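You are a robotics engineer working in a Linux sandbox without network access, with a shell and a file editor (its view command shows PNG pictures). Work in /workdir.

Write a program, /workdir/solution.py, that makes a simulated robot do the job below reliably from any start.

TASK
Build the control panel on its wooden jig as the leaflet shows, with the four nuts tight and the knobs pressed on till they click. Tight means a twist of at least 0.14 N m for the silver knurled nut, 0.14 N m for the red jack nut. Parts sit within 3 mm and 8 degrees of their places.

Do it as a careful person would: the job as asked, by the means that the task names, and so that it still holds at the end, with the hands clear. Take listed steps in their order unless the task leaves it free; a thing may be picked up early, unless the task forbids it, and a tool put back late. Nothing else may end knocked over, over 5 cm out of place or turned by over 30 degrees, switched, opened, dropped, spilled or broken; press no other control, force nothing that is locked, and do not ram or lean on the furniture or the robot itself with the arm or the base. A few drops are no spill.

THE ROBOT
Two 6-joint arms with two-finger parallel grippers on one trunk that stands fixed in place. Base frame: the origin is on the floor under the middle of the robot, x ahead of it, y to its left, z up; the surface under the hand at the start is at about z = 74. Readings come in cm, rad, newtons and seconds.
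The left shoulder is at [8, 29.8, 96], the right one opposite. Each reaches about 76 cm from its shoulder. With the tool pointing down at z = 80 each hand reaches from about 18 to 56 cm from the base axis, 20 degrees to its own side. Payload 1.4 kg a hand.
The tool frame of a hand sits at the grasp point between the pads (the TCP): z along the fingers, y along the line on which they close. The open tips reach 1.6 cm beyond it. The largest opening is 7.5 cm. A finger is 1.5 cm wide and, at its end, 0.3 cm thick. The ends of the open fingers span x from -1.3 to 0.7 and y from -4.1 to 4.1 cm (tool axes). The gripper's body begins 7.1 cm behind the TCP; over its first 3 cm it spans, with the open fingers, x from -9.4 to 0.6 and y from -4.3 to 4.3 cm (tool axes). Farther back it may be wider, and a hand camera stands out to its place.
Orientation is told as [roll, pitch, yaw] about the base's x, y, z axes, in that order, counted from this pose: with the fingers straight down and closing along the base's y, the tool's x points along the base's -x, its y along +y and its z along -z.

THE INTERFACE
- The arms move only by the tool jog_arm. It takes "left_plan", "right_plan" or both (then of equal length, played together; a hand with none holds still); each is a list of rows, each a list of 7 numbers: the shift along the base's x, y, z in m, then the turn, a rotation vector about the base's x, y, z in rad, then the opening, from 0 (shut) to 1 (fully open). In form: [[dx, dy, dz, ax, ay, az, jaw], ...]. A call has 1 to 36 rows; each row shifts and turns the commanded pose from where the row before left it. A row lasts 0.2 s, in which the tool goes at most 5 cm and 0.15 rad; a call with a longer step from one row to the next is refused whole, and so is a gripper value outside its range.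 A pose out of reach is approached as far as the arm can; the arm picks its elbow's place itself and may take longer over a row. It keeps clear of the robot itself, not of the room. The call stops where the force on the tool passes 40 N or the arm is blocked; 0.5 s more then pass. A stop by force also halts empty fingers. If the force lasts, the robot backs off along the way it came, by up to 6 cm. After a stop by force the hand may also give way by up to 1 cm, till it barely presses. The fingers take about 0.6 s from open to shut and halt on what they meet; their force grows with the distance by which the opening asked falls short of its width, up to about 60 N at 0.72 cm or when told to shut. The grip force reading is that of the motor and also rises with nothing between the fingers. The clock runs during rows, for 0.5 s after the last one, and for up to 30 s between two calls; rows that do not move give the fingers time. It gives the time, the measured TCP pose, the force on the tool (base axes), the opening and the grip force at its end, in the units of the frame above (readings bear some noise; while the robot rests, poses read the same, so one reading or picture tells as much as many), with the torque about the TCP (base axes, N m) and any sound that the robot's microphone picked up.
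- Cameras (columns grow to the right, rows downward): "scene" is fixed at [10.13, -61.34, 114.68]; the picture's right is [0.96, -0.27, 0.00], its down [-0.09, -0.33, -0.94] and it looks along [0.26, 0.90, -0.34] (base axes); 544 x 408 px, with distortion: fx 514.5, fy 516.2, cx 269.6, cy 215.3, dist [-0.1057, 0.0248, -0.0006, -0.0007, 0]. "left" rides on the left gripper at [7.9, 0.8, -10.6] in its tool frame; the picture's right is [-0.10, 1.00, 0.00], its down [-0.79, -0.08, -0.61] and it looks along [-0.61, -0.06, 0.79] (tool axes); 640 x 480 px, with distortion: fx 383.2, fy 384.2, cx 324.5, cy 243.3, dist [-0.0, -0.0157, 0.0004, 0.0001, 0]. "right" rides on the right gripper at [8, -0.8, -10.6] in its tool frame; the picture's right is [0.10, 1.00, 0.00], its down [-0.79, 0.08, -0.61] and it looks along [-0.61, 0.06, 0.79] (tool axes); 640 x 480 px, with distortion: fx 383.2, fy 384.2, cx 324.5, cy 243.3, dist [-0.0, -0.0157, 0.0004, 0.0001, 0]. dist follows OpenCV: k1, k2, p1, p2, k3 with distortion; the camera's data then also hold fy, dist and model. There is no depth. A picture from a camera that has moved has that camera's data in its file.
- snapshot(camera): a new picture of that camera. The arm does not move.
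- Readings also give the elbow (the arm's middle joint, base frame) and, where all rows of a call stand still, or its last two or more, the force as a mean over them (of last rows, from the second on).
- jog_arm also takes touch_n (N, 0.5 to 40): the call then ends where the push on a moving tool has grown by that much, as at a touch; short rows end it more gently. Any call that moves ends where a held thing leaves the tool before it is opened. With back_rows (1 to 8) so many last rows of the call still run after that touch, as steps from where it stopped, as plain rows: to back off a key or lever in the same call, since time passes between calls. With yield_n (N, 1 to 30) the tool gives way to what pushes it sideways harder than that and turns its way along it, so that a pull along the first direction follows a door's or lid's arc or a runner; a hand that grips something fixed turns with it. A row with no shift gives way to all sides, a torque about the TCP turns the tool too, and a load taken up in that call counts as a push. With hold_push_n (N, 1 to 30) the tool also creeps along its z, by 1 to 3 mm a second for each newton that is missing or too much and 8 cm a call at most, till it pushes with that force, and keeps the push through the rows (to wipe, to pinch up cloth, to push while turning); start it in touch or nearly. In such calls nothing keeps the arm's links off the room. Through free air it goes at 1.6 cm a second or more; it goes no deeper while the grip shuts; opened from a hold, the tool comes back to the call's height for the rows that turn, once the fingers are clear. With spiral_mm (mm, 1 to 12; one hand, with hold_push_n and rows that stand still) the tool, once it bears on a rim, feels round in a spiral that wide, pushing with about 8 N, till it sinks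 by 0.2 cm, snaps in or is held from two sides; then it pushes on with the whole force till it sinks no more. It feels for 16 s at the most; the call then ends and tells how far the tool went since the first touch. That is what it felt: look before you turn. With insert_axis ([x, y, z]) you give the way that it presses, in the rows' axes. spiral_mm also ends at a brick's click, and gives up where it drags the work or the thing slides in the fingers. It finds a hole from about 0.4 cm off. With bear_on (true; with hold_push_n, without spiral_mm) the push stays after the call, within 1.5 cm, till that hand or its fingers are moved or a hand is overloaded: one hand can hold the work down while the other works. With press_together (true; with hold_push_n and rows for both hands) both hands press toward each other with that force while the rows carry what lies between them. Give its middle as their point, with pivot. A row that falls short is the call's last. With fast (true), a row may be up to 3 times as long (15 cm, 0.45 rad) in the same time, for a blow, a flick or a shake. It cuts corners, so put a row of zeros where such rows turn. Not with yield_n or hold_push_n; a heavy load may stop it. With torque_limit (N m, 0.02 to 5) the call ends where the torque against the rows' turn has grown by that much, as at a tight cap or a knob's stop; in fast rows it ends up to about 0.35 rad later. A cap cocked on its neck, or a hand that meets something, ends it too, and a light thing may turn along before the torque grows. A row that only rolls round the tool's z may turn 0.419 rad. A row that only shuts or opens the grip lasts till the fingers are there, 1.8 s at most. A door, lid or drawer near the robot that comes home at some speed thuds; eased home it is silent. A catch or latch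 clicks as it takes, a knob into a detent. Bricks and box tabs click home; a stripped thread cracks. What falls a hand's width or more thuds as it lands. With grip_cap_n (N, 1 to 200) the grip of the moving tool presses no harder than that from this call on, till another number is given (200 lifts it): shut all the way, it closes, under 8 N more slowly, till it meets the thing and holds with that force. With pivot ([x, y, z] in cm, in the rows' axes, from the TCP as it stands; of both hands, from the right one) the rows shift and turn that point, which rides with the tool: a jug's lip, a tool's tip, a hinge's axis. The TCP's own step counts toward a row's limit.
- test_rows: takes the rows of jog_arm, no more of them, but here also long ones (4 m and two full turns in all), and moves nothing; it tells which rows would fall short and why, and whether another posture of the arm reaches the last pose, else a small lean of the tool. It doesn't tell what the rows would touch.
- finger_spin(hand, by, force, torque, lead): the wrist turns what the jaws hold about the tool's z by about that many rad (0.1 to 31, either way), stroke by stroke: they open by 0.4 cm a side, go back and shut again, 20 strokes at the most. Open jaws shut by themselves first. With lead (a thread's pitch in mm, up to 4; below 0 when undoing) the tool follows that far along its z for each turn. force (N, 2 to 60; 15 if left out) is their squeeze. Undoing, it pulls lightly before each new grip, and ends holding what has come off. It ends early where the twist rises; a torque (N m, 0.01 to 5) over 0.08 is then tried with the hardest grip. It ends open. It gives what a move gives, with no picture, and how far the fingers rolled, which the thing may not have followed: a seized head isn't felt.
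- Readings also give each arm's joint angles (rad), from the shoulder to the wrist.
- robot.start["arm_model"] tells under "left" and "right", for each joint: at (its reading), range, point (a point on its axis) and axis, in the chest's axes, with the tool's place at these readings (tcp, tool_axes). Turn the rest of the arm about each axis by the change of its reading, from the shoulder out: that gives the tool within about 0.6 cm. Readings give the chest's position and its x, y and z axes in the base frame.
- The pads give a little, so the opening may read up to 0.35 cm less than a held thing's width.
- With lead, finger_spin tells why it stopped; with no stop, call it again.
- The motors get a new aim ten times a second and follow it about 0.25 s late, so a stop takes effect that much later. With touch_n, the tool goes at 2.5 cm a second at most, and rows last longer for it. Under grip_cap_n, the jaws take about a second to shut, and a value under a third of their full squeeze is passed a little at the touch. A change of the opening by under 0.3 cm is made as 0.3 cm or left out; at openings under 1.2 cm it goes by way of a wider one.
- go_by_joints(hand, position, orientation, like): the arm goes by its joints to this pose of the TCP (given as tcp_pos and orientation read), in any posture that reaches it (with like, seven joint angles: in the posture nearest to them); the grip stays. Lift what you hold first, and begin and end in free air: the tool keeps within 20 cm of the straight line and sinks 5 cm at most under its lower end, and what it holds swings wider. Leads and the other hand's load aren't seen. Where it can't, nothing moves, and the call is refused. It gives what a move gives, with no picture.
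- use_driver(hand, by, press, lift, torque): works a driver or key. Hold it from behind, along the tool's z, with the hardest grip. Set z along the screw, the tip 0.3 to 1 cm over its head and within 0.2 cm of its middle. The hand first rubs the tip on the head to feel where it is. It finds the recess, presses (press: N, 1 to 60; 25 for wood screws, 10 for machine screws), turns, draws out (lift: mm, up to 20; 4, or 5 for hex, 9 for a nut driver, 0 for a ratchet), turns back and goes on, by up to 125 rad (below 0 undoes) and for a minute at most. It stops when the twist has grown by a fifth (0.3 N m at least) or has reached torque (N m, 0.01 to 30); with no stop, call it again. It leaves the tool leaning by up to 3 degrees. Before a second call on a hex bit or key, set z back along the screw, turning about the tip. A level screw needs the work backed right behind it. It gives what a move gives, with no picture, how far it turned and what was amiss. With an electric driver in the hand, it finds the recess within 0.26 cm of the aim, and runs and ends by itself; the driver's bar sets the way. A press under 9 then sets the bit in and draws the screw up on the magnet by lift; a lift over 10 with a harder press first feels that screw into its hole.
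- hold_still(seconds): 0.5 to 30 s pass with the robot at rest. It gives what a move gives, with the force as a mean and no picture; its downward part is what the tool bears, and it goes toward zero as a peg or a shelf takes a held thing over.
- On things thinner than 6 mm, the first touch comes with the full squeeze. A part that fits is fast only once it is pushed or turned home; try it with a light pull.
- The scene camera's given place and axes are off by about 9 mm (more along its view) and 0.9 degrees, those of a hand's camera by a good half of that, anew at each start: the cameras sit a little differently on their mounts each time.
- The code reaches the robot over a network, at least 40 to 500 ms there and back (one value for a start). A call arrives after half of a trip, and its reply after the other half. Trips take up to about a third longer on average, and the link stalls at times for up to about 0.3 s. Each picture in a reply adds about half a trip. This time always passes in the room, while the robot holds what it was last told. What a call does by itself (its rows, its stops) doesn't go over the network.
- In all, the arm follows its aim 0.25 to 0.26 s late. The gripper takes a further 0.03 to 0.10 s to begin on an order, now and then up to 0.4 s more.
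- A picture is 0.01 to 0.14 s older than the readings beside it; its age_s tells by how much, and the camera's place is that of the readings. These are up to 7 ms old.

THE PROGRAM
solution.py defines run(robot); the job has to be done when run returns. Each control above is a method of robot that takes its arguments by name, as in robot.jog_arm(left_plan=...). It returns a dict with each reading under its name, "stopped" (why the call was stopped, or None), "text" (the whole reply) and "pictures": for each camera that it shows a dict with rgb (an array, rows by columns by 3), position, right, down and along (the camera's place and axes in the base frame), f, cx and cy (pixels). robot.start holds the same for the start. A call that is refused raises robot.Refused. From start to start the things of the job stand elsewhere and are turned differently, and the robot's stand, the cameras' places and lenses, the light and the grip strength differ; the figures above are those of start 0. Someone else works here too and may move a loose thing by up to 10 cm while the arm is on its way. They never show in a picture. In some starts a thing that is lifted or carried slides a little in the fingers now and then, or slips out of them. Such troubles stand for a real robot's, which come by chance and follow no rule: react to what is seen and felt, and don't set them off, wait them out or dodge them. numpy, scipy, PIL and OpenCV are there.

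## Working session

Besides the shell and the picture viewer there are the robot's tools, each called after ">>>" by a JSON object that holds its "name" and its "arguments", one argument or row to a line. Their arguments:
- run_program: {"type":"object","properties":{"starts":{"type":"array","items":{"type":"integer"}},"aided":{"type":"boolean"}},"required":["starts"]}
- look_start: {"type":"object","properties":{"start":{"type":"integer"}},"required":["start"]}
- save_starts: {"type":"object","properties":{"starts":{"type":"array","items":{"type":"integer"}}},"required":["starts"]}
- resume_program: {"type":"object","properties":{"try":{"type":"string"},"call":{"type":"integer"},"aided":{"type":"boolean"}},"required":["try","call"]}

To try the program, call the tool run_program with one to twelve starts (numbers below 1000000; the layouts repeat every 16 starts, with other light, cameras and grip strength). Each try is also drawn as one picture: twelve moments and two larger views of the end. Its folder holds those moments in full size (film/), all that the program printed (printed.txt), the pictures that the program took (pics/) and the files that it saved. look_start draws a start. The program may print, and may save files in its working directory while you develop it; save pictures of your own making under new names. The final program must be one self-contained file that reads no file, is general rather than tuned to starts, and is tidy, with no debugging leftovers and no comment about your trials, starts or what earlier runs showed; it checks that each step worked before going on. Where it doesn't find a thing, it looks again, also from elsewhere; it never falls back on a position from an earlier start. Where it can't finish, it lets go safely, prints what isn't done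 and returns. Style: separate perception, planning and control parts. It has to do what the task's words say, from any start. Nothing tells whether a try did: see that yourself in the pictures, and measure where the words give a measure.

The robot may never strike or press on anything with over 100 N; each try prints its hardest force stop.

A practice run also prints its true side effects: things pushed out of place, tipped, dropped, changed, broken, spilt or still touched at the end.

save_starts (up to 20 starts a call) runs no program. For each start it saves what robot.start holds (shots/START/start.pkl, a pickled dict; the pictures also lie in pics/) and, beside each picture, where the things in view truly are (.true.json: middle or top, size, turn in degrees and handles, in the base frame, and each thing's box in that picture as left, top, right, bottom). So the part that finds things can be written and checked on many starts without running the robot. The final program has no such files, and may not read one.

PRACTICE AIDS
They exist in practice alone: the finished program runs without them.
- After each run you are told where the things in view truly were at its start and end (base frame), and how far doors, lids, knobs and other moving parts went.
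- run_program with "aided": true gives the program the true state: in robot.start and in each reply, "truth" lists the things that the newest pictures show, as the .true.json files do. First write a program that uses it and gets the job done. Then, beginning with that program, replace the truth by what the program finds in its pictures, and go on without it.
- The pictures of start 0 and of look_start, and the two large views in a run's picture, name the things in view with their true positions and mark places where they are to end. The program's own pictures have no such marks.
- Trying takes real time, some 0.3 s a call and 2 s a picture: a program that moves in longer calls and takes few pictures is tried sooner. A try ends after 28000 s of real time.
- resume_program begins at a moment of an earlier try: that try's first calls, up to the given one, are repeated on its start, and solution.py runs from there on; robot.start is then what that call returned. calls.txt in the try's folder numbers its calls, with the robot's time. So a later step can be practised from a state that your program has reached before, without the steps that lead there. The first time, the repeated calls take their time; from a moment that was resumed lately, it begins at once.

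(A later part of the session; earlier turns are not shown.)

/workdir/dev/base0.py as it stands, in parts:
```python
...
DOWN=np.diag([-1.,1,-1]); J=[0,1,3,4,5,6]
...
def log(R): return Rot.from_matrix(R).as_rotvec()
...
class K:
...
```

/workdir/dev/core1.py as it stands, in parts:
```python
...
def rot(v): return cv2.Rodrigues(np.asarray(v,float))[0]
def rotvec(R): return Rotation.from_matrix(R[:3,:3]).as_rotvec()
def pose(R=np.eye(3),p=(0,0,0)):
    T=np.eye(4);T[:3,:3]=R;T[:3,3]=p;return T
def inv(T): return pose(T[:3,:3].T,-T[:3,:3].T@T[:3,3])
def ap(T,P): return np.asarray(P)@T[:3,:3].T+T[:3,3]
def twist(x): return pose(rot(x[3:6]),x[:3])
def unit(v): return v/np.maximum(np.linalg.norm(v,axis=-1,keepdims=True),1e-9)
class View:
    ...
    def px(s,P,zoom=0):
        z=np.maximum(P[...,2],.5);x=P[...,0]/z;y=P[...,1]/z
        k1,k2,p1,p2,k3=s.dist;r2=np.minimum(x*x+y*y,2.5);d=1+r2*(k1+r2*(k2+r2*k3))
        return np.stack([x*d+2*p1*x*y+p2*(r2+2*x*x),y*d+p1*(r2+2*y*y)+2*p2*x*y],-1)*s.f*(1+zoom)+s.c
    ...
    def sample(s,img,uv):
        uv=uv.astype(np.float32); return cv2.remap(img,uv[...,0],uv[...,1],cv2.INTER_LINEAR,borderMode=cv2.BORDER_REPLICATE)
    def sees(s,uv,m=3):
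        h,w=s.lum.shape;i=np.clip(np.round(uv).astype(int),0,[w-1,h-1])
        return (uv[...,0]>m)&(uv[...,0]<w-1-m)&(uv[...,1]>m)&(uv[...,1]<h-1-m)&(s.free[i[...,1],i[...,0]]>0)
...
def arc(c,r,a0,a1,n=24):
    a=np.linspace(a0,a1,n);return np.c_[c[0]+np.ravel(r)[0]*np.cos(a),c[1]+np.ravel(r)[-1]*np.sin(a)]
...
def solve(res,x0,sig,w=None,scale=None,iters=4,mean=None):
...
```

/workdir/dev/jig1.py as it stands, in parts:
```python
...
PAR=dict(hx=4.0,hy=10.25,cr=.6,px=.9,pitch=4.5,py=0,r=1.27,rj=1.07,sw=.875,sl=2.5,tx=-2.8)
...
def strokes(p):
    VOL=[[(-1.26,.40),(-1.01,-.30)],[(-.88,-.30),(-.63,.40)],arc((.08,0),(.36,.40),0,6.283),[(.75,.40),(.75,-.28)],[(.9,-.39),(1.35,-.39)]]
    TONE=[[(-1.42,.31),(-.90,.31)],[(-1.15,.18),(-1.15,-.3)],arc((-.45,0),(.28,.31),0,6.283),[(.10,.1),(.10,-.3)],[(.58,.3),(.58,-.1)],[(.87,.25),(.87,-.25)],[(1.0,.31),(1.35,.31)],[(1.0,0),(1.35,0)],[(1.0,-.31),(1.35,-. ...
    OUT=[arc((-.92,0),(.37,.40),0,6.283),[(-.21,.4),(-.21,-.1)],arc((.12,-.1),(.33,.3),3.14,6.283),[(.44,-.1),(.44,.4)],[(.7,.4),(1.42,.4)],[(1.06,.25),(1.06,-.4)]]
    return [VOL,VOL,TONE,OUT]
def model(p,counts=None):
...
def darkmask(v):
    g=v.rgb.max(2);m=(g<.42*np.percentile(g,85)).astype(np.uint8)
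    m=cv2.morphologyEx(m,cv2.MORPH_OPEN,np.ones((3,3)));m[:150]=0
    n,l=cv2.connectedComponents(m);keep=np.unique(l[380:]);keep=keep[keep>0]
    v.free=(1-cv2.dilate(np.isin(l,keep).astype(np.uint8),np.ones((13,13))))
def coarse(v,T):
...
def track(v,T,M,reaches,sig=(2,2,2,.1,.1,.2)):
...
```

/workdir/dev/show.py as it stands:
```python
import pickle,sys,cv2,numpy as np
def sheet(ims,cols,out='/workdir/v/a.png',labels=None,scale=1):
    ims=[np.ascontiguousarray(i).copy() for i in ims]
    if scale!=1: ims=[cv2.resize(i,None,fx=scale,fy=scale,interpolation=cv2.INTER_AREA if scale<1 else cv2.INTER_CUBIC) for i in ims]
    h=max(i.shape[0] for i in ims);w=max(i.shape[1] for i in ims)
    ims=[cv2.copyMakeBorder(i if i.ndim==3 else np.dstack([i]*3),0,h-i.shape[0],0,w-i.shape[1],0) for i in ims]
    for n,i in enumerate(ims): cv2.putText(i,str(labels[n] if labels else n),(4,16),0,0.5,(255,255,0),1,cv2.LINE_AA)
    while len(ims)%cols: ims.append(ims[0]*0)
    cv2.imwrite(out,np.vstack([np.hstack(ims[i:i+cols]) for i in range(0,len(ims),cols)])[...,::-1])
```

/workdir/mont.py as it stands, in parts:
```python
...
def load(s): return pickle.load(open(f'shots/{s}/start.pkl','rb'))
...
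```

View /workdir/v/a.png

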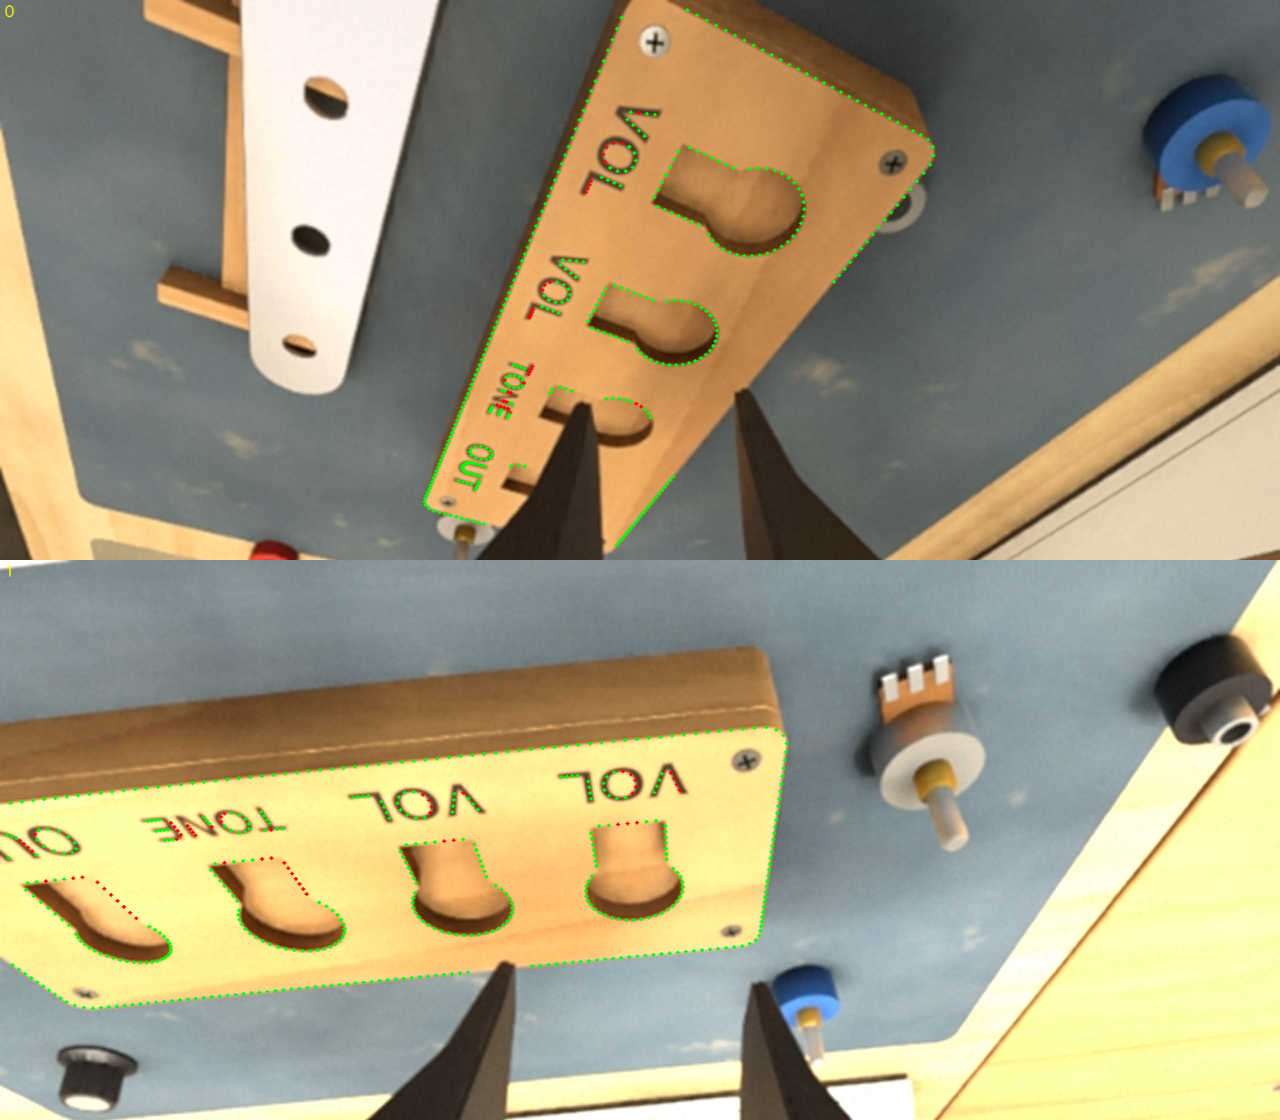

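```bash
cd /workdir/dev; cat > jig2.py <<'E'
from jig1 import *
from scipy.optimize import least_squares
fits=[]
for run in ['004_start1','004_start14','004_start7']:
    L=pickle.load(open(f'../runs/{run}/log.pkl','rb'))['log']
    M=model(PAR);M=tuple(a[M[3]<2] for a in M)
    for i,d in enumerate(L):
        if d['tag']=='side': continue
        v=View(d['pic']);darkmask(v);c=coarse(v,v.nominal)
        if c[0]<.05: continue
        T,f=track(v,inv(v.nominal)@c[1],M,[20,12,7,4,3,2,2])
        if min(f['frac'][:2])>.8: fits.append(dict(run=run,i=i,T=T,f=f,v=v,side=d['side'],d=d))
print(len(fits))
keys=['hx','hy','cr','px','py','r','rj','sw','sl']
def build(x):
    p=dict(PAR);p.update(zip(keys,x));M=model(p);return tuple(a[M[3]<2] for a in M)
for run in ['004_start1','004_start14','004_start7']:
  for side in ['left','right']:
    F=[f for f in fits if f['run']==run and f['side']==side]
    def res(x):
        M=build(x[:9]);o=[]
        for k,F_ in enumerate(F):
            f=F_['f'];v=F_['v'];y=x[14+6*k:20+6*k]
            uv=v.px(ap(F_['T']@twist(y),M[0][f['m']]),x[10])+x[11:13];uv[:,1]+=(uv[:,1]-243)*x[13]
            o.append((((uv-f['tg'])*f['n']).sum(1)-x[9]*M[2][f['m']])*np.sqrt(f['w']))
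        return np.concatenate(o)
    x0=np.r_[[PAR[k] for k in keys],np.zeros(5+6*len(F))]
    x,H=solve(res,x0,np.r_[np.ones(9),1,.1,10,10,.01,np.ones(6*len(F))],scale=.6,iters=3)
    print(run,side,len(F),dict(zip(keys,np.round(x[:9],3).tolist())),np.round(x[9:14],4),'rms',np.median(np.abs(res(x))).round(3))
acc=0;wt=0
X,Y=np.meshgrid(np.arange(4.5,-4.5,-.0125),np.arange(10.6,-10.6,-.0125),indexing='ij')
for F in fits:
    if F['run']=='004_start14' and F['side']=='right': continue
    v=F['v'];C=ap(F['T'],np.stack([X,Y,X*0],-1));uv=v.px(C);w=v.sees(uv)/C[...,2]**6
    acc=acc+v.sample(v.rgb,uv)*w[...,None];wt=wt+w
im=(acc/wt[...,None]).clip(0,255).astype(np.uint8);cv2.imwrite('ortho.png',im[...,::-1])
M=model(PAR)
for p in M[0]: cv2.circle(im,(int((10.6-p[1])*80),int((4.5-p[0])*80)),1,(0,255,0),-1)
sheet([im],1)
E
python3 jig2.py
```

```text
112
004_start1 left 24 {'hx': 3.987, 'hy': 10.23, 'cr': 0.533, 'px': 0.916, 'py': 0.003, 'r': 1.296, 'rj': 1.096, 'sw': 0.895, 'sl': 2.521} [ 3.328e-01 -8.000e-04 -8.846e-01  1.154e-01 -1.100e-03] rms 0.069
004_start1 right 15 {'hx': 3.987, 'hy': 10.227, 'cr': 0.533, 'px': 0.917, 'py': -0.002, 'r': 1.293, 'rj': 1.091, 'sw': 0.893, 'sl': 2.516} [ 0.1462  0.0004 -0.2169 -0.1676 -0.001 ] rms 0.059
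004_start14 left 20 {'hx': 3.982, 'hy': 10.228, 'cr': 0.537, 'px': 0.915, 'py': 0.006, 'r': 1.294, 'rj': 1.089, 'sw': 0.893, 'sl': 2.515} [ 2.322e-01  1.100e-03 -6.073e-01  2.064e-01 -4.000e-04] rms 0.055
004_start14 right 15 {'hx': 3.975, 'hy': 10.228, 'cr': 0.517, 'px': 0.919, 'py': -0.003, 'r': 1.304, 'rj': 1.099, 'sw': 0.906, 'sl': 2.524} [ 0.6058 -0.0017 -0.5803 -0.3064 -0.0007] rms 0.078
004_start7 left 18 {'hx': 3.984, 'hy': 10.225, 'cr': 0.533, 'px': 0.916, 'py': -0.0, 'r': 1.292, 'rj': 1.088, 'sw': 0.891, 'sl': 2.513} [ 8.870e-02 -3.000e-04 -3.032e-01 -1.099e-01 -9.000e-04] rms 0.05
004_start7 right 20 {'hx': 3.991, 'hy': 10.237, 'cr': 0.539, 'px': 0.913, 'py': -0.004, 'r': 1.296, 'rj': 1.095, 'sw': 0.896, 'sl': 2.518} [ 2.624e-01  2.100e-03 -5.900e-02 -3.428e-01  3.000e-04] rms 0.063
```

View /workdir/v/a.png

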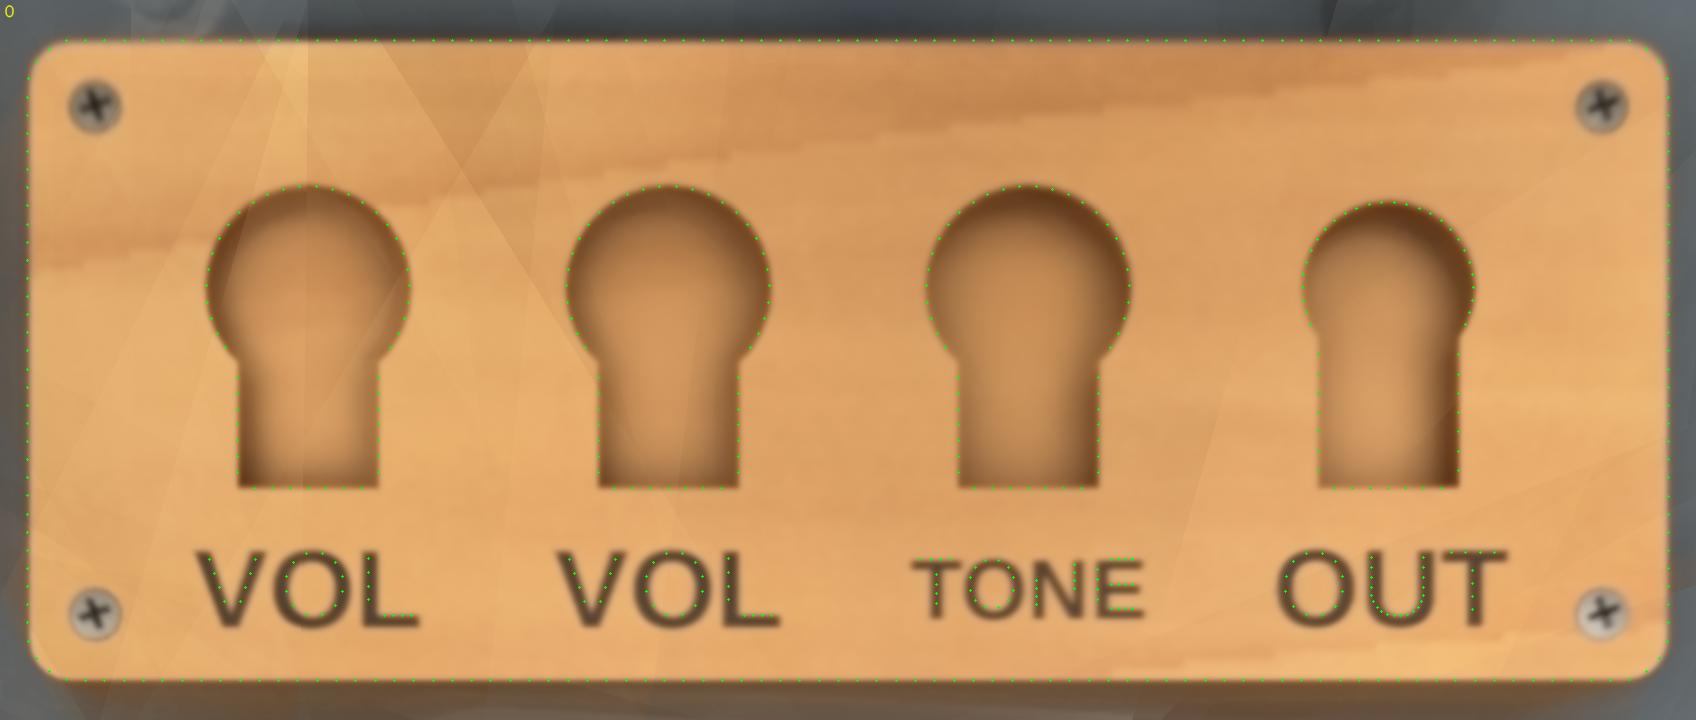

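```bash
cd /workdir/dev; cat > jig3.py <<'E'
from jig1 import *
from base0 import K,DOWN,J
import jig1
PAR.update(hx=3.985,hy=10.228,cr=.535,px=.916,r=1.295,rj=1.092,sw=.895,sl=2.517)
# letter strokes from the ortho picture
im=cv2.imread('ortho.png')[...,::-1].astype(np.float32)@np.float32([.5,.5,0]);im=cv2.GaussianBlur(im,(0,0),2)
def dark(pts,y):
    P=np.array(pts);return cv2.remap(im,np.float32((10.6-(y-P[:,0]))*80)[None],np.float32((4.5-(-2.86+P[:,1]))*80)[None],cv2.INTER_CUBIC).mean()
from scipy.optimize import minimize
for i in (1,2,3):
    y=(1.5-i)*4.5;o=[]
    for s in strokes(PAR)[i]:
        s=np.array(s,float)
        if len(s)==2:
            t=unit(s[1]-s[0]);n=np.array([-t[1],t[0]]);f=lambda x:np.array([s[0]+x[0]*n,s[1]+x[1]*n])
            r=minimize(lambda x:dark(np.linspace(*f(x),20),y),[0,0],method='Nelder-Mead',options=dict(initial_simplex=[[0,0],[.04,0],[0,.04]]));o.append(np.round(f(r.x),3).tolist())
        elif np.linalg.norm(s[0]-s[-1])<.01:
            x0=np.r_[(s.max(0)+s.min(0))/2,np.ptp(s,axis=0)/2]
            r=minimize(lambda x:dark(arc(x[:2],x[2:],0,6.283,40),y),x0,method='Nelder-Mead',options=dict(initial_simplex=np.vstack([x0,x0+.03*np.eye(4)])));o.append(('O',np.round(r.x,3).tolist()))
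    print(i,o)
fits=[]
for run in ['004_start1','004_start14','004_start7']:
    D=pickle.load(open(f'../runs/{run}/log.pkl','rb'));L=D['log']
    M=model(PAR);M=tuple(a[M[3]<2] for a in M)
    for i,d in enumerate(L):
        if d['tag']=='side': continue
        v=View(d['pic']);darkmask(v);c=coarse(v,v.nominal)
        if c[0]<.05: continue
        T,f=track(v,inv(v.nominal)@c[1],M,[20,12,7,4,3,2,2])
        if min(f['frac'][:2])>.8: fits.append(dict(run=run,i=i,T=T,H=f['H'],nominal=v.nominal,side=d['side'],d={k:x for k,x in d.items() if k!='pic'},model=D['start']['arm_model'][d['side']]))
pickle.dump(fits,open('fits.pkl','wb'))
E
python3 jig3.py
cat > kin2.py <<'E'
from core1 import *
from base0 import K,DOWN,J
import pickle
np.set_printoptions(precision=2,suppress=True,linewidth=200)
fits=pickle.load(open('fits.pkl','rb'))
TRUE={'004_start1':(38.3,5),'004_start14':(48.3,0),'004_start7':(38.3,-10)}
for mode in ['off','off+sag','off+sag+len']:
 print('=====',mode)
 for run in TRUE:
  for side in ['left','right']:
    F=[f for f in fits if f['run']==run and f['side']==side];k=K(F[0]['model'])
    Tr=[pose(Rotation.from_euler('xyz',f['d'][side+'_orientation']).as_matrix()@DOWN,f['d'][side+'_tcp_pos']) for f in F]
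    Ms=[inv(t)@f['nominal'] for t,f in zip(Tr,F)];Mn=pose(Rotation.from_matrix([m[:3,:3] for m in Ms]).mean().as_matrix(),np.mean([m[:3,3] for m in Ms],0))
    Q=[np.array(f['d'][side+'_joint angles'])[J] for f in F];FK=[k.fk(q) for q in Q]
    def tau(R,p,A,P):
        c=[P[1]*.5+P[2]*.5,P[2]*.5+P[3]*.5,P[3],P[4],p+R@[-4.4,0,-10]];m=[1.3,1.0,.45,.4,.7];jj=[1,2,3,4,5]
        return np.array([sum(mi*A[j]@np.cross(ci-P[j],[0,0,-.0981]) for ci,mi,ji in zip(c,m,jj) if ji>=j) for j in range(6)])
    TAU=[tau(*f) for f in FK]
    def res(x):
        Jg=pose(rot([0,0,x[3]]),x[:3]+np.r_[TRUE[run],76.2]);o=[]
        for f,q,t,fk in zip(F,Q,TAU,FK):
            R,p,A,P=k.fk(q+x[4:10]+x[16:22]*t)
            p=p+x[22]*unit(P[2]-P[1])+x[23]*unit(P[3]-P[2])
            Tc=f['T'].copy();Tc[:3,3]*=1+x[24]
            tool=Jg@inv(Tc)@inv(pose(rot(x[13:16]),x[10:13])@Mn)
            o.append(np.r_[(tool[:3,3]-p)*10,np.degrees(rotvec(tool[:3,:3]@R.T))*4])
        return np.concatenate(o)
    sig=np.r_[.2,.2,.2,.001,[.05]*6,[.4]*3,[.01]*3,[.01 if 'sag' in mode else 1e-6]*6,[.3 if 'len' in mode else 1e-6]*2,.01 if 'len' in mode else 1e-6]
    x,H=solve(res,np.zeros(25),sig*2,iters=4);r=res(x).reshape(-1,6)
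    print(run,side,len(F),'rms mm',r[:,:3].std(0),'deg',r[:,3:].std(0)/4,'\n   jig',x[:3],'off',np.degrees(x[4:10]),'mount',x[10:13],np.degrees(x[13:16]),'sag',np.degrees(x[17:21]),'len',x[22:24],x[24]*100)
 print(Mn, np.ptp(TAU,axis=0))
E
python3 kin2.py
```

```text
1 [[[-1.284, 0.391], [-1.04, -0.311]], [[-0.883, -0.299], [-0.637, 0.402]], ('O', [0.051, -0.001, 0.392, 0.421]), [[0.78, 0.4], [0.78, -0.28]], [[0.9, -0.397], [1.35, -0.4]]]
2 [[[-1.42, 0.294], [-0.9, 0.292]], [[-1.146, 0.18], [-1.147, -0.3]], ('O', [-0.429, -0.004, 0.299, 0.324]), [[0.132, 0.1], [0.13, -0.3]], [[0.624, 0.3], [0.62, -0.1]], [[0.932, 0.25], [0.93, -0.25]], [[1.0, 0.3], [1.35, 0.306]], [[1.0, -0.007], [1.35, -0.004]], [[1.0, -0.308], [1.35, -0.311]]]
3 [('O', [-0.906, 0.01, 0.391, 0.42]), [[-0.17, 0.4], [-0.169, -0.1]], [[0.47, -0.1], [0.471, 0.4]], [[0.7, 0.405], [1.42, 0.405]], [[1.082, 0.25], [1.081, -0.4]]]
===== off
004_start1 left 24 rms mm [1.1  0.94 1.09] deg [0.13 0.12 0.13] 
   jig [0.12 0.13 0.54] off [-0.41  0.62 -0.59  0.31 -0.3  -5.92] mount [ 0.06  0.31 -0.76] [ 0.2  -0.01  0.14] sag [ 0.  0.  0. -0.] len [0. 0.] -6.78479527135071e-07
004_start1 right 15 rms mm [0.78 1.45 0.78] deg [0.21 0.14 0.16] 
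   jig [-0.56 -0.35 -0.18] off [ 0.72  0.97 -0.15  1.23  4.47 -2.69] mount [ 0.58  0.15 -0.23] [-0.51 -0.39 -0.1 ] sag [ 0.  0.  0. -0.] len [0. 0.] -5.837656542726369e-07
004_start14 left 20 rms mm [1.22 0.78 1.24] deg [0.11 0.09 0.18] 
   jig [-0.15  0.15 -0.18] off [-0.74 -0.03  0.7  -0.   -0.87 -2.38] mount [ 0.06 -0.18  0.17] [0.66 0.7  0.1 ] sag [ 0.  0.  0. -0.] len [0. 0.] -5.470723283372836e-07
004_start14 right 15 rms mm [1.05 1.07 1.  ] deg [0.09 0.08 0.16] 
   jig [ 0.69  0.16 -0.1 ] off [-0.12  0.05  0.22 -2.1  -0.2   0.99] mount [ 0.76  0.26 -0.34] [ 0.02 -0.04  0.02] sag [ 0. -0.  0. -0.] len [0. 0.] -3.898912034443588e-07
004_start7 left 19 rms mm [1.26 0.87 1.13] deg [0.12 0.08 0.13] 
   jig [ 0.5  -0.03  0.17] off [-0.52  0.69 -0.05 -1.02  0.32  0.65] mount [ 0.73 -0.14 -1.46] [-0.06 -0.2  -0.05] sag [0. 0. 0. 0.] len [0. 0.] -6.611876346252637e-07
004_start7 right 20 rms mm [1.01 1.09 0.64] deg [0.09 0.16 0.15] 
   jig [-0.51  0.37  0.37] off [-0.55  0.59 -0.62  1.65 -0.8   3.88] mount [-0.45  0.47 -0.62] [ 0.29 -0.53  0.11] sag [ 0. -0.  0. -0.] len [0. 0.] -5.147140043248743e-07
[[  0.1   -0.79  -0.61   7.94]
 [  1.     0.08   0.06  -0.78]
 [  0.    -0.61   0.79 -10.77]
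 [  0.     0.     0.     1.  ]] [0.   5.68 0.57 0.51 0.27 0.  ]
===== off+sag
004_start1 left 24 rms mm [0.96 0.87 0.96] deg [0.11 0.11 0.14] 
   jig [0.03 0.14 0.59] off [-0.37 -0.4   0.06  0.62 -0.34 -5.87] mount [ 0.1   0.29 -0.46] [ 0.14 -0.02  0.15] sag [ 0.06 -0.17  1.26  0.2 ] len [0. 0.] -5.998928168951416e-07
004_start1 right 15 rms mm [0.8  1.41 0.76] deg [0.2  0.11 0.16] 
   jig [-0.59 -0.34 -0.02] off [ 0.78  0.58  0.32  1.6   4.45 -2.62] mount [ 0.58  0.14 -0.11] [-0.48 -0.41 -0.11] sag [ 0.02 -0.17  0.88  0.09] len [0. 0.] -5.695729737891454e-07
004_start14 left 20 rms mm [0.9  0.8  1.06] deg [0.11 0.13 0.17] 
   jig [-0.28  0.32  0.12] off [-0.86 -1.95 -0.42  0.22 -0.93 -2.49] mount [ 0.1  -0.2   0.31] [0.62 0.72 0.12] sag [ 0.11  0.24  0.76 -0.19] len [0. 0.] -3.809480449411015e-07
004_start14 right 15 rms mm [0.9  1.08 0.73] deg [0.09 0.1  0.16] 
   jig [0.48 0.15 0.12] off [ 0.03 -1.87  2.81 -2.19 -0.19  1.14] mount [ 0.81  0.25 -0.11] [ 0.07 -0.04  0.02] sag [ 0.1  -0.43  1.19  0.15] len [0. 0.] -2.7924030157531143e-07
004_start7 left 19 rms mm [1.17 0.84 1.07] deg [0.06 0.08 0.13] 
   jig [0.4  0.09 0.4 ] off [-0.52 -0.87 -0.19 -0.72  0.32  0.67] mount [ 0.73 -0.14 -1.31] [-0.07 -0.28 -0.03] sag [0.08 0.06 0.46 1.32] len [0. 0.] -5.728990614749415e-07
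004_start7 right 20 rms mm [0.91 1.   0.48] deg [0.08 0.13 0.15] 
   jig [-0.5   0.37  0.42] off [-0.58  0.06 -0.39  1.86 -0.8   3.86] mount [-0.42  0.47 -0.4 ] [ 0.3 -0.5  0.1] sag [ 0.04 -0.12  1.18  0.  ] len [0. 0.] -4.1831632566095216e-07
[[  0.1   -0.79  -0.61   7.94]
 [  1.     0.08   0.06  -0.78]
 [  0.    -0.61   0.79 -10.77]
 [  0.     0.     0.     1.  ]] [0.   5.68 0.57 0.51 0.27 0.  ]
===== off+sag+len
004_start1 left 24 rms mm [0.66 0.6  0.79] deg [0.1  0.1  0.14] 
   jig [-0.05  0.02  0.06] off [-0.22 -0.91  0.   -0.27 -0.34 -5.71] mount [0.07 0.24 0.09] [ 0.12 -0.05  0.16] sag [0.07 0.13 0.89 0.53] len [0.22 0.27] -1.16447302951847
004_start1 right 15 rms mm [0.67 0.85 0.73] deg [0.19 0.13 0.16] 
   jig [-0.46  0.03  0.08] off [ 1.03  0.27  0.07  1.87  4.39 -2.37] mount [0.6  0.16 0.24] [-0.46 -0.47 -0.09] sag [ 0.02 -0.08  0.61  0.11] len [0.42 0.25] -0.15455486361813928
004_start14 left 20 rms mm [0.68 0.88 0.8 ] deg [0.1  0.1  0.17] 
   jig [0.04 0.11 0.07] off [-0.84 -1.13 -1.24  0.11 -0.9  -2.47] mount [-0.02 -0.23  0.49] [0.65 0.7  0.12] sag [ 0.06  0.38  0.49 -0.16] len [0.17 0.19] -1.018503454901533
004_start14 right 15 rms mm [0.84 0.9  0.52] deg [0.08 0.07 0.16] 
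   jig [ 0.3  -0.03  0.09] off [-0.06 -0.79  1.37 -2.38 -0.2   1.07] mount [0.52 0.29 0.05] [ 0.04 -0.07  0.02] sag [ 0.04 -0.17  0.79  0.21] len [-0.19 -0.18] -2.41727229773069
004_start7 left 19 rms mm [0.78 0.57 0.83] deg [0.08 0.06 0.12] 
   jig [0.41 0.16 0.21] off [-0.55 -0.24 -1.53 -0.97  0.26  0.66] mount [ 0.48 -0.16 -0.88] [-0.09 -0.31 -0.02] sag [0.05 0.31 0.4  1.01] len [-0.12  0.02] -2.4158098588399617
004_start7 right 20 rms mm [0.62 0.59 0.44] deg [0.08 0.13 0.15] 
   jig [-0.41  0.42  0.03] off [-0.54 -0.05  0.19  0.85 -0.82  3.89] mount [-0.52  0.46 -0.01] [ 0.31 -0.53  0.1 ] sag [0.02 0.05 0.68 0.24] len [0.3  0.27] -1.1345226645468134
[[  0.1   -0.79  -0.61   7.94]
 [  1.     0.08   0.06  -0.78]
 [  0.    -0.61   0.79 -10.77]
 [  0.     0.     0.     1.  ]] [0.   5.68 0.57 0.51 0.27 0.  ]
```

```bash
cd /workdir/dev; cat > kin3.py <<'E'
from core1 import *
from base0 import K,DOWN,J
import pickle,sys
np.set_printoptions(precision=2,suppress=True,linewidth=200)
fits=pickle.load(open('fits.pkl','rb'))
TRUE={'004_start1':(38.3,5),'004_start14':(48.3,0),'004_start7':(38.3,-10)}
for mode in ['tcp+sag','cam+sag','cam+sag+len','cam+sag+back','cam+sag+back+len+ax']:
 print('=====',mode)
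 for run in TRUE:
  L=pickle.load(open(f'../runs/{run}/log.pkl','rb'))['log']
  for side in ['left','right']:
    F=[f for f in fits if f['run']==run and f['side']==side];k=K(F[0]['model'])
    Tr=[pose(Rotation.from_euler('xyz',f['d'][side+'_orientation']).as_matrix()@DOWN,f['d'][side+'_tcp_pos']) for f in F]
    Ms=[inv(t)@f['nominal'] for t,f in zip(Tr,F)];Mn=pose(Rotation.from_matrix([m[:3,:3] for m in Ms]).mean().as_matrix(),np.mean([m[:3,3] for m in Ms],0))
    if mode=='tcp+sag': print('mount spread',np.std([m[:3,3] for m in Ms],0),np.degrees(np.std([rotvec(inv(Mn)@m) for m in Ms],0)))
    if 'cam' in mode: Tr=[f['nominal']@inv(Mn) for f in F]
    Q=[np.array(f['d'][side+'_joint angles'])[J] for f in F];FK=[k.fk(q) for q in Q]
    S=[np.sign(q-np.array(L[f['i']-1][side+'_joint angles'])[J]) for q,f in zip(Q,F)]
    def tau(R,p,A,P):
        c=[P[1]*.5+P[2]*.5,P[2]*.5+P[3]*.5,P[3],P[4],p+R@[-4.4,0,-10]];m=[1.3,1.0,.45,.4,.7];jj=[1,2,3,4,5]
        return np.array([sum(mi*A[j]@np.cross(ci-P[j],[0,0,-.0981]) for ci,mi,ji in zip(c,m,jj) if ji>=j) for j in range(6)])
    TAU=[tau(*f) for f in FK]
    def res(x):
        Jg=pose(rot([0,0,x[3]]),x[:3]+np.r_[TRUE[run],76.55]);o=[]
        for f,q,t,fk,tr,s in zip(F,Q,TAU,FK,Tr,S):
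            R,p,A,P=k.fk(q+x[4:10]+x[16:22]*t+x[25:31]*s)
            p=p+x[22]*unit(P[2]-P[1])+x[23]*unit(P[3]-P[2])
            T=pose(rot(np.r_[x[31:33],0]),np.r_[6,30 if side=='left' else -30,90]-rot(np.r_[x[31:33],0])@np.r_[6,30 if side=='left' else -30,90])@pose(R,p)@inv(pose(*fk[:2]))@tr
            Tc=f['T'].copy();Tc[:3,3]*=(1+x[24])*4.4/4.5
            tool=Jg@inv(Tc)@inv(pose(rot(x[13:16]),x[10:13])@Mn)
            o.append(np.r_[(tool[:3,3]-T[:3,3])*10,np.degrees(rotvec(tool[:3,:3]@T[:3,:3].T))*4])
        return np.concatenate(o)
    on=lambda n,v:v if n in mode else 1e-6
    sig=np.r_[.2,.2,.2,.001,[.05]*6,[.4]*3,[.01]*3,[on('sag',.005)]*6,[on('len',.3)]*2,on('len',.01),[on('back',.003)]*6,[on('ax',.01)]*2]
    x,H=solve(res,np.zeros(33),sig*2,iters=3);r=res(x).reshape(-1,6)
    print(run[4:],side,'rms mm',r[:,:3].std(0),'deg',r[:,3:].std(0)/4,'jig',x[:3],'mount',x[10:13],'sag',np.degrees(x[17:21]),*(['len',x[22:24],round(x[24]*100,2)] if 'len' in mode else []),*(['back',np.degrees(x[25:31])] if 'back' in mode else []),np.degrees(x[31:33]) if 'ax' in mode else '')
E
python3 kin3.py
```

```text
===== tcp+sag
mount spread [0.06 0.03 0.02] [0.06 0.05 0.04]
start1 left rms mm [0.64 0.77 0.78] deg [0.11 0.1  0.15] jig [-0.33  0.24 -0.05] mount [-0.08  0.22 -0.05] sag [ 0.06 -0.11  0.81  0.2 ] 
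mount spread [0.02 0.03 0.03] [0.03 0.06 0.06]
start1 right rms mm [0.62 0.92 0.56] deg [0.16 0.13 0.14] jig [-0.88 -0.48 -0.14] mount [0.35 0.21 0.25] sag [0.03 0.07 0.46 0.  ] 
mount spread [0.05 0.04 0.03] [0.05 0.04 0.03]
start14 left rms mm [0.57 0.93 0.74] deg [0.09 0.09 0.15] jig [-0.25  0.24 -0.07] mount [-0.21 -0.25  0.36] sag [ 0.05  0.19  0.33 -0.08] 
mount spread [0.02 0.03 0.02] [0.04 0.06 0.06]
start14 right rms mm [0.74 0.92 0.36] deg [0.09 0.08 0.16] jig [ 0.52  0.15 -0.04] mount [ 0.51  0.3  -0.1 ] sag [0.05 0.08 0.22 0.1 ] 
mount spread [0.05 0.03 0.03] [0.07 0.06 0.05]
start7 left rms mm [0.7  0.56 0.87] deg [0.08 0.09 0.13] jig [0.46 0.07 0.05] mount [ 0.49 -0.16 -0.95] sag [0.04 0.41 0.18 0.42] 
mount spread [0.03 0.03 0.03] [0.07 0.04 0.04]
start7 right rms mm [0.56 0.68 0.37] deg [0.08 0.12 0.15] jig [-0.75  0.18 -0.1 ] mount [-0.66  0.46 -0.12] sag [ 0.03  0.05  0.61 -0.01] 
===== cam+sag
start1 left rms mm [0.64 0.74 0.76] deg [0.11 0.11 0.16] jig [-0.35  0.19 -0.07] mount [-0.07  0.14 -0.02] sag [ 0.06 -0.05  0.87  0.14] 
start1 right rms mm [0.64 0.88 0.53] deg [0.17 0.14 0.14] jig [-0.84 -0.45 -0.14] mount [0.34 0.22 0.15] sag [ 0.03  0.14  0.49 -0.04] 
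start14 left rms mm [0.58 0.94 0.65] deg [0.09 0.07 0.15] jig [-0.33  0.2  -0.1 ] mount [-0.16 -0.29  0.36] sag [ 0.04  0.2   0.31 -0.13] 
start14 right rms mm [0.7  0.88 0.35] deg [0.07 0.08 0.14] jig [ 0.58  0.14 -0.03] mount [ 0.47  0.3  -0.18] sag [0.04 0.1  0.17 0.1 ] 
start7 left rms mm [0.72 0.58 0.71] deg [0.08 0.08 0.13] jig [0.43 0.15 0.09] mount [ 0.5  -0.08 -0.98] sag [0.04 0.4  0.22 0.38] 
start7 right rms mm [0.52 0.73 0.26] deg [0.08 0.1  0.14] jig [-0.72  0.17 -0.02] mount [-0.66  0.48 -0.23] sag [0.02 0.03 0.57 0.14] 
===== cam+sag+len
start1 left rms mm [0.64 0.72 0.76] deg [0.11 0.11 0.16] jig [-0.16  0.06 -0.12] mount [ 0.01  0.15 -0.01] sag [ 0.07 -0.05  0.88  0.14] len [0.12 0.18] 0.67 
start1 right rms mm [0.61 0.75 0.53] deg [0.18 0.12 0.14] jig [-0.55 -0.06 -0.08] mount [0.54 0.18 0.07] sag [ 0.02  0.09  0.47 -0.01] len [0.37 0.14] 1.7 
start14 left rms mm [0.56 0.89 0.67] deg [0.09 0.07 0.15] jig [-0.17  0.08 -0.12] mount [-0.05 -0.28  0.34] sag [ 0.07  0.15  0.35 -0.14] len [0.09 0.16] 0.9 
start14 right rms mm [0.72 0.8  0.38] deg [0.07 0.08 0.14] jig [ 0.25 -0.15 -0.02] mount [ 0.4   0.3  -0.26] sag [0.05 0.09 0.27 0.09] len [-0.26 -0.26] -0.53 
start7 left rms mm [0.72 0.58 0.7 ] deg [0.08 0.08 0.14] jig [0.33 0.28 0.06] mount [ 0.45 -0.09 -0.97] sag [0.05 0.4  0.25 0.37] len [-0.14 -0.05] -0.43 
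start7 right rms mm [0.52 0.73 0.27] deg [0.08 0.1  0.14] jig [-0.5   0.31 -0.09] mount [-0.57  0.48 -0.17] sag [0.02 0.01 0.51 0.16] len [0.23 0.18] 0.74 
===== cam+sag+back
start1 left rms mm [0.58 0.66 0.76] deg [0.11 0.1  0.15] jig [-0.28  0.18 -0.05] mount [-0.08  0.13 -0.03] sag [ 0.06 -0.    0.7   0.09] back [-0.07  0.    0.01 -0.03 -0.01 -0.  ] 
start1 right rms mm [0.48 0.68 0.49] deg [0.17 0.14 0.11] jig [-0.67 -0.49 -0.01] mount [ 0.27  0.22 -0.07] sag [0.01 0.06 0.24 0.06] back [-0.12  0.   -0.04 -0.02  0.    0.  ] 
start14 left rms mm [0.41 0.59 0.68] deg [0.07 0.08 0.09] jig [-0.27  0.21  0.18] mount [-0.21 -0.28  0.02] sag [0.02 0.21 0.21 0.09] back [-0.12  0.01  0.02  0.01 -0.04 -0.01] 
start14 right rms mm [0.44 0.44 0.35] deg [0.06 0.06 0.11] jig [0.5  0.31 0.1 ] mount [ 0.41  0.28 -0.32] sag [0.03 0.08 0.03 0.17] back [-0.12  0.01  0.01 -0.02 -0.05 -0.03] 
start7 left rms mm [0.66 0.58 0.67] deg [0.06 0.05 0.12] jig [ 0.38  0.12 -0.02] mount [ 0.52 -0.09 -0.84] sag [0.05 0.34 0.27 0.13] back [ 0.03 -0.03 -0.01 -0.   -0.09  0.03] 
start7 right rms mm [0.43 0.64 0.27] deg [0.09 0.09 0.13] jig [-0.65  0.19  0.05] mount [-0.69  0.49 -0.29] sag [0.01 0.06 0.36 0.1 ] back [-0.07 -0.01 -0.01 -0.06 -0.06 -0.02] 
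===== cam+sag+back+len+ax
start1 left rms mm [0.46 0.52 0.36] deg [0.08 0.11 0.1 ] jig [-0.21 -0.14 -0.07] mount [-0.08  0.15  0.01] sag [0.02 0.01 0.51 0.16] len [0.14 0.18] 0.33 back [-0.09 -0.01 -0.   -0.03 -0.04 -0.01] [ 0.44 -0.87]
start1 right rms mm [0.41 0.46 0.2 ] deg [0.07 0.11 0.09] jig [-0.52 -0.    0.  ] mount [0.44 0.18 0.01] sag [-0.02  0.14  0.31  0.19] len [0.37 0.21] 1.42 back [-0.13 -0.01  0.01 -0.01 -0.08 -0.01] [ 0.23 -1.11]
start14 left rms mm [0.33 0.41 0.35] deg [0.06 0.06 0.06] jig [-0.29 -0.23  0.11] mount [-0.13 -0.26  0.03] sag [0.06 0.05 0.17 0.15] len [0.09 0.18] 0.74 back [-0.12 -0.   -0.   -0.02 -0.04 -0.02] [ 0.69 -0.58]
start14 right rms mm [0.41 0.43 0.24] deg [0.06 0.06 0.11] jig [0.14 0.13 0.09] mount [ 0.29  0.28 -0.33] sag [0.   0.04 0.06 0.17] len [-0.23 -0.26] -1.0 back [-0.11 -0.   -0.   -0.03 -0.04 -0.02] [-0.33 -0.23]
start7 left rms mm [0.6  0.45 0.3 ] deg [0.05 0.05 0.08] jig [ 0.09  0.03 -0.06] mount [ 0.46 -0.08 -0.8 ] sag [0.04 0.11 0.16 0.1 ] len [-0.09 -0.08] -0.43 back [ 0.01 -0.    0.01 -0.02 -0.09 -0.01] [ 0.57 -0.66]
start7 right rms mm [0.36 0.59 0.2 ] deg [0.08 0.09 0.12] jig [-0.53  0.42 -0.05] mount [-0.61  0.47 -0.19] sag [0.01 0.07 0.29 0.15] len [0.23 0.18] 0.55 back [-0.07 -0.02 -0.02 -0.05 -0.06 -0.03] [-0.22 -0.31]
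```

```bash
cd /workdir/dev; cat > part1.py <<'E'
from core1 import *
from show import *
from jig1 import darkmask
np.set_printoptions(precision=3,suppress=True,linewidth=200)
fits=pickle.load(open('fits.pkl','rb'))
TRUE={'004_start1':(38.3,5),'004_start14':(48.3,0),'004_start7':(38.3,-10)}
NAME={'large volume potentiometer':'vol','blue tone potentiometer':'tone','black jack socket':'jack','tapered control panel':'plate','silver knurled nut':'nut','red jack nut':'red','black skirted knob':'knob'}
DATA={}
for run in TRUE:
    D=pickle.load(open(f'../runs/{run}/log.pkl','rb'));th={}
    for t in D['start']['truth']+sum([d['truth'] or [] for d in D['log']],[]):
        if t['name'] in NAME: th[tuple(t['centre'])]=t
    V=[]
    for f in fits:
        if f['run']==run:
            v=View(D['log'][f['i']]['pic']);darkmask(v);T=f['T'].copy();T[:3,3]*=4.4/4.5;v.T=T;v.side=f['side'];V.append(v)
    DATA[run]=(V,list(th.values()))
if __name__=='__main__':
  ims=[]
  for kind in ['vol','tone','jack','knob','nut','red']:
    c=[]
    for run,(V,th) in DATA.items():
        for t in th:
            if NAME[t['name']]!=kind: continue
            p=np.r_[np.array(t['centre'][:2])-TRUE[run],t['centre'][2]-76.55]
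            for v in V:
                C=ap(v.T,p);uv=v.px(C);eye=inv(v.T)[:3,3];el=np.degrees(np.arcsin(unit(eye-p)[2]))
                if v.sees(uv[None],35)[0] and v.sees(uv+np.array([[25,25],[-25,25],[0,30]])).all(): c.append((np.linalg.norm(C),el,v,p))
    for lo,hi in((0,28),(28,36),(36,45),(45,60),(60,90)):
        cc=sorted([x for x in c if lo<x[1]<=hi],key=lambda x:x[0])
        if not cc: ims.append(np.zeros((10,10,3),np.uint8));continue
        d,el,v,p=cc[0];eye=inv(v.T)[:3,3];w=unit(p-eye);r=unit(np.cross(w,[0,0,1]));u=np.cross(r,w)
        a,b=np.meshgrid(np.linspace(-2.4,2.4,300),np.linspace(2.4,-2.4,300))
        uv=v.px(ap(v.T,p+a[...,None]*r+b[...,None]*u)).astype(np.float32)
        ims.append((255*(cv2.remap(v.rgb,uv[...,0],uv[...,1],cv2.INTER_CUBIC).clip(0,255)/255)**.7).astype(np.uint8))
  sheet(ims,5)
E
python3 part1.py
```

```text
(no output)
```

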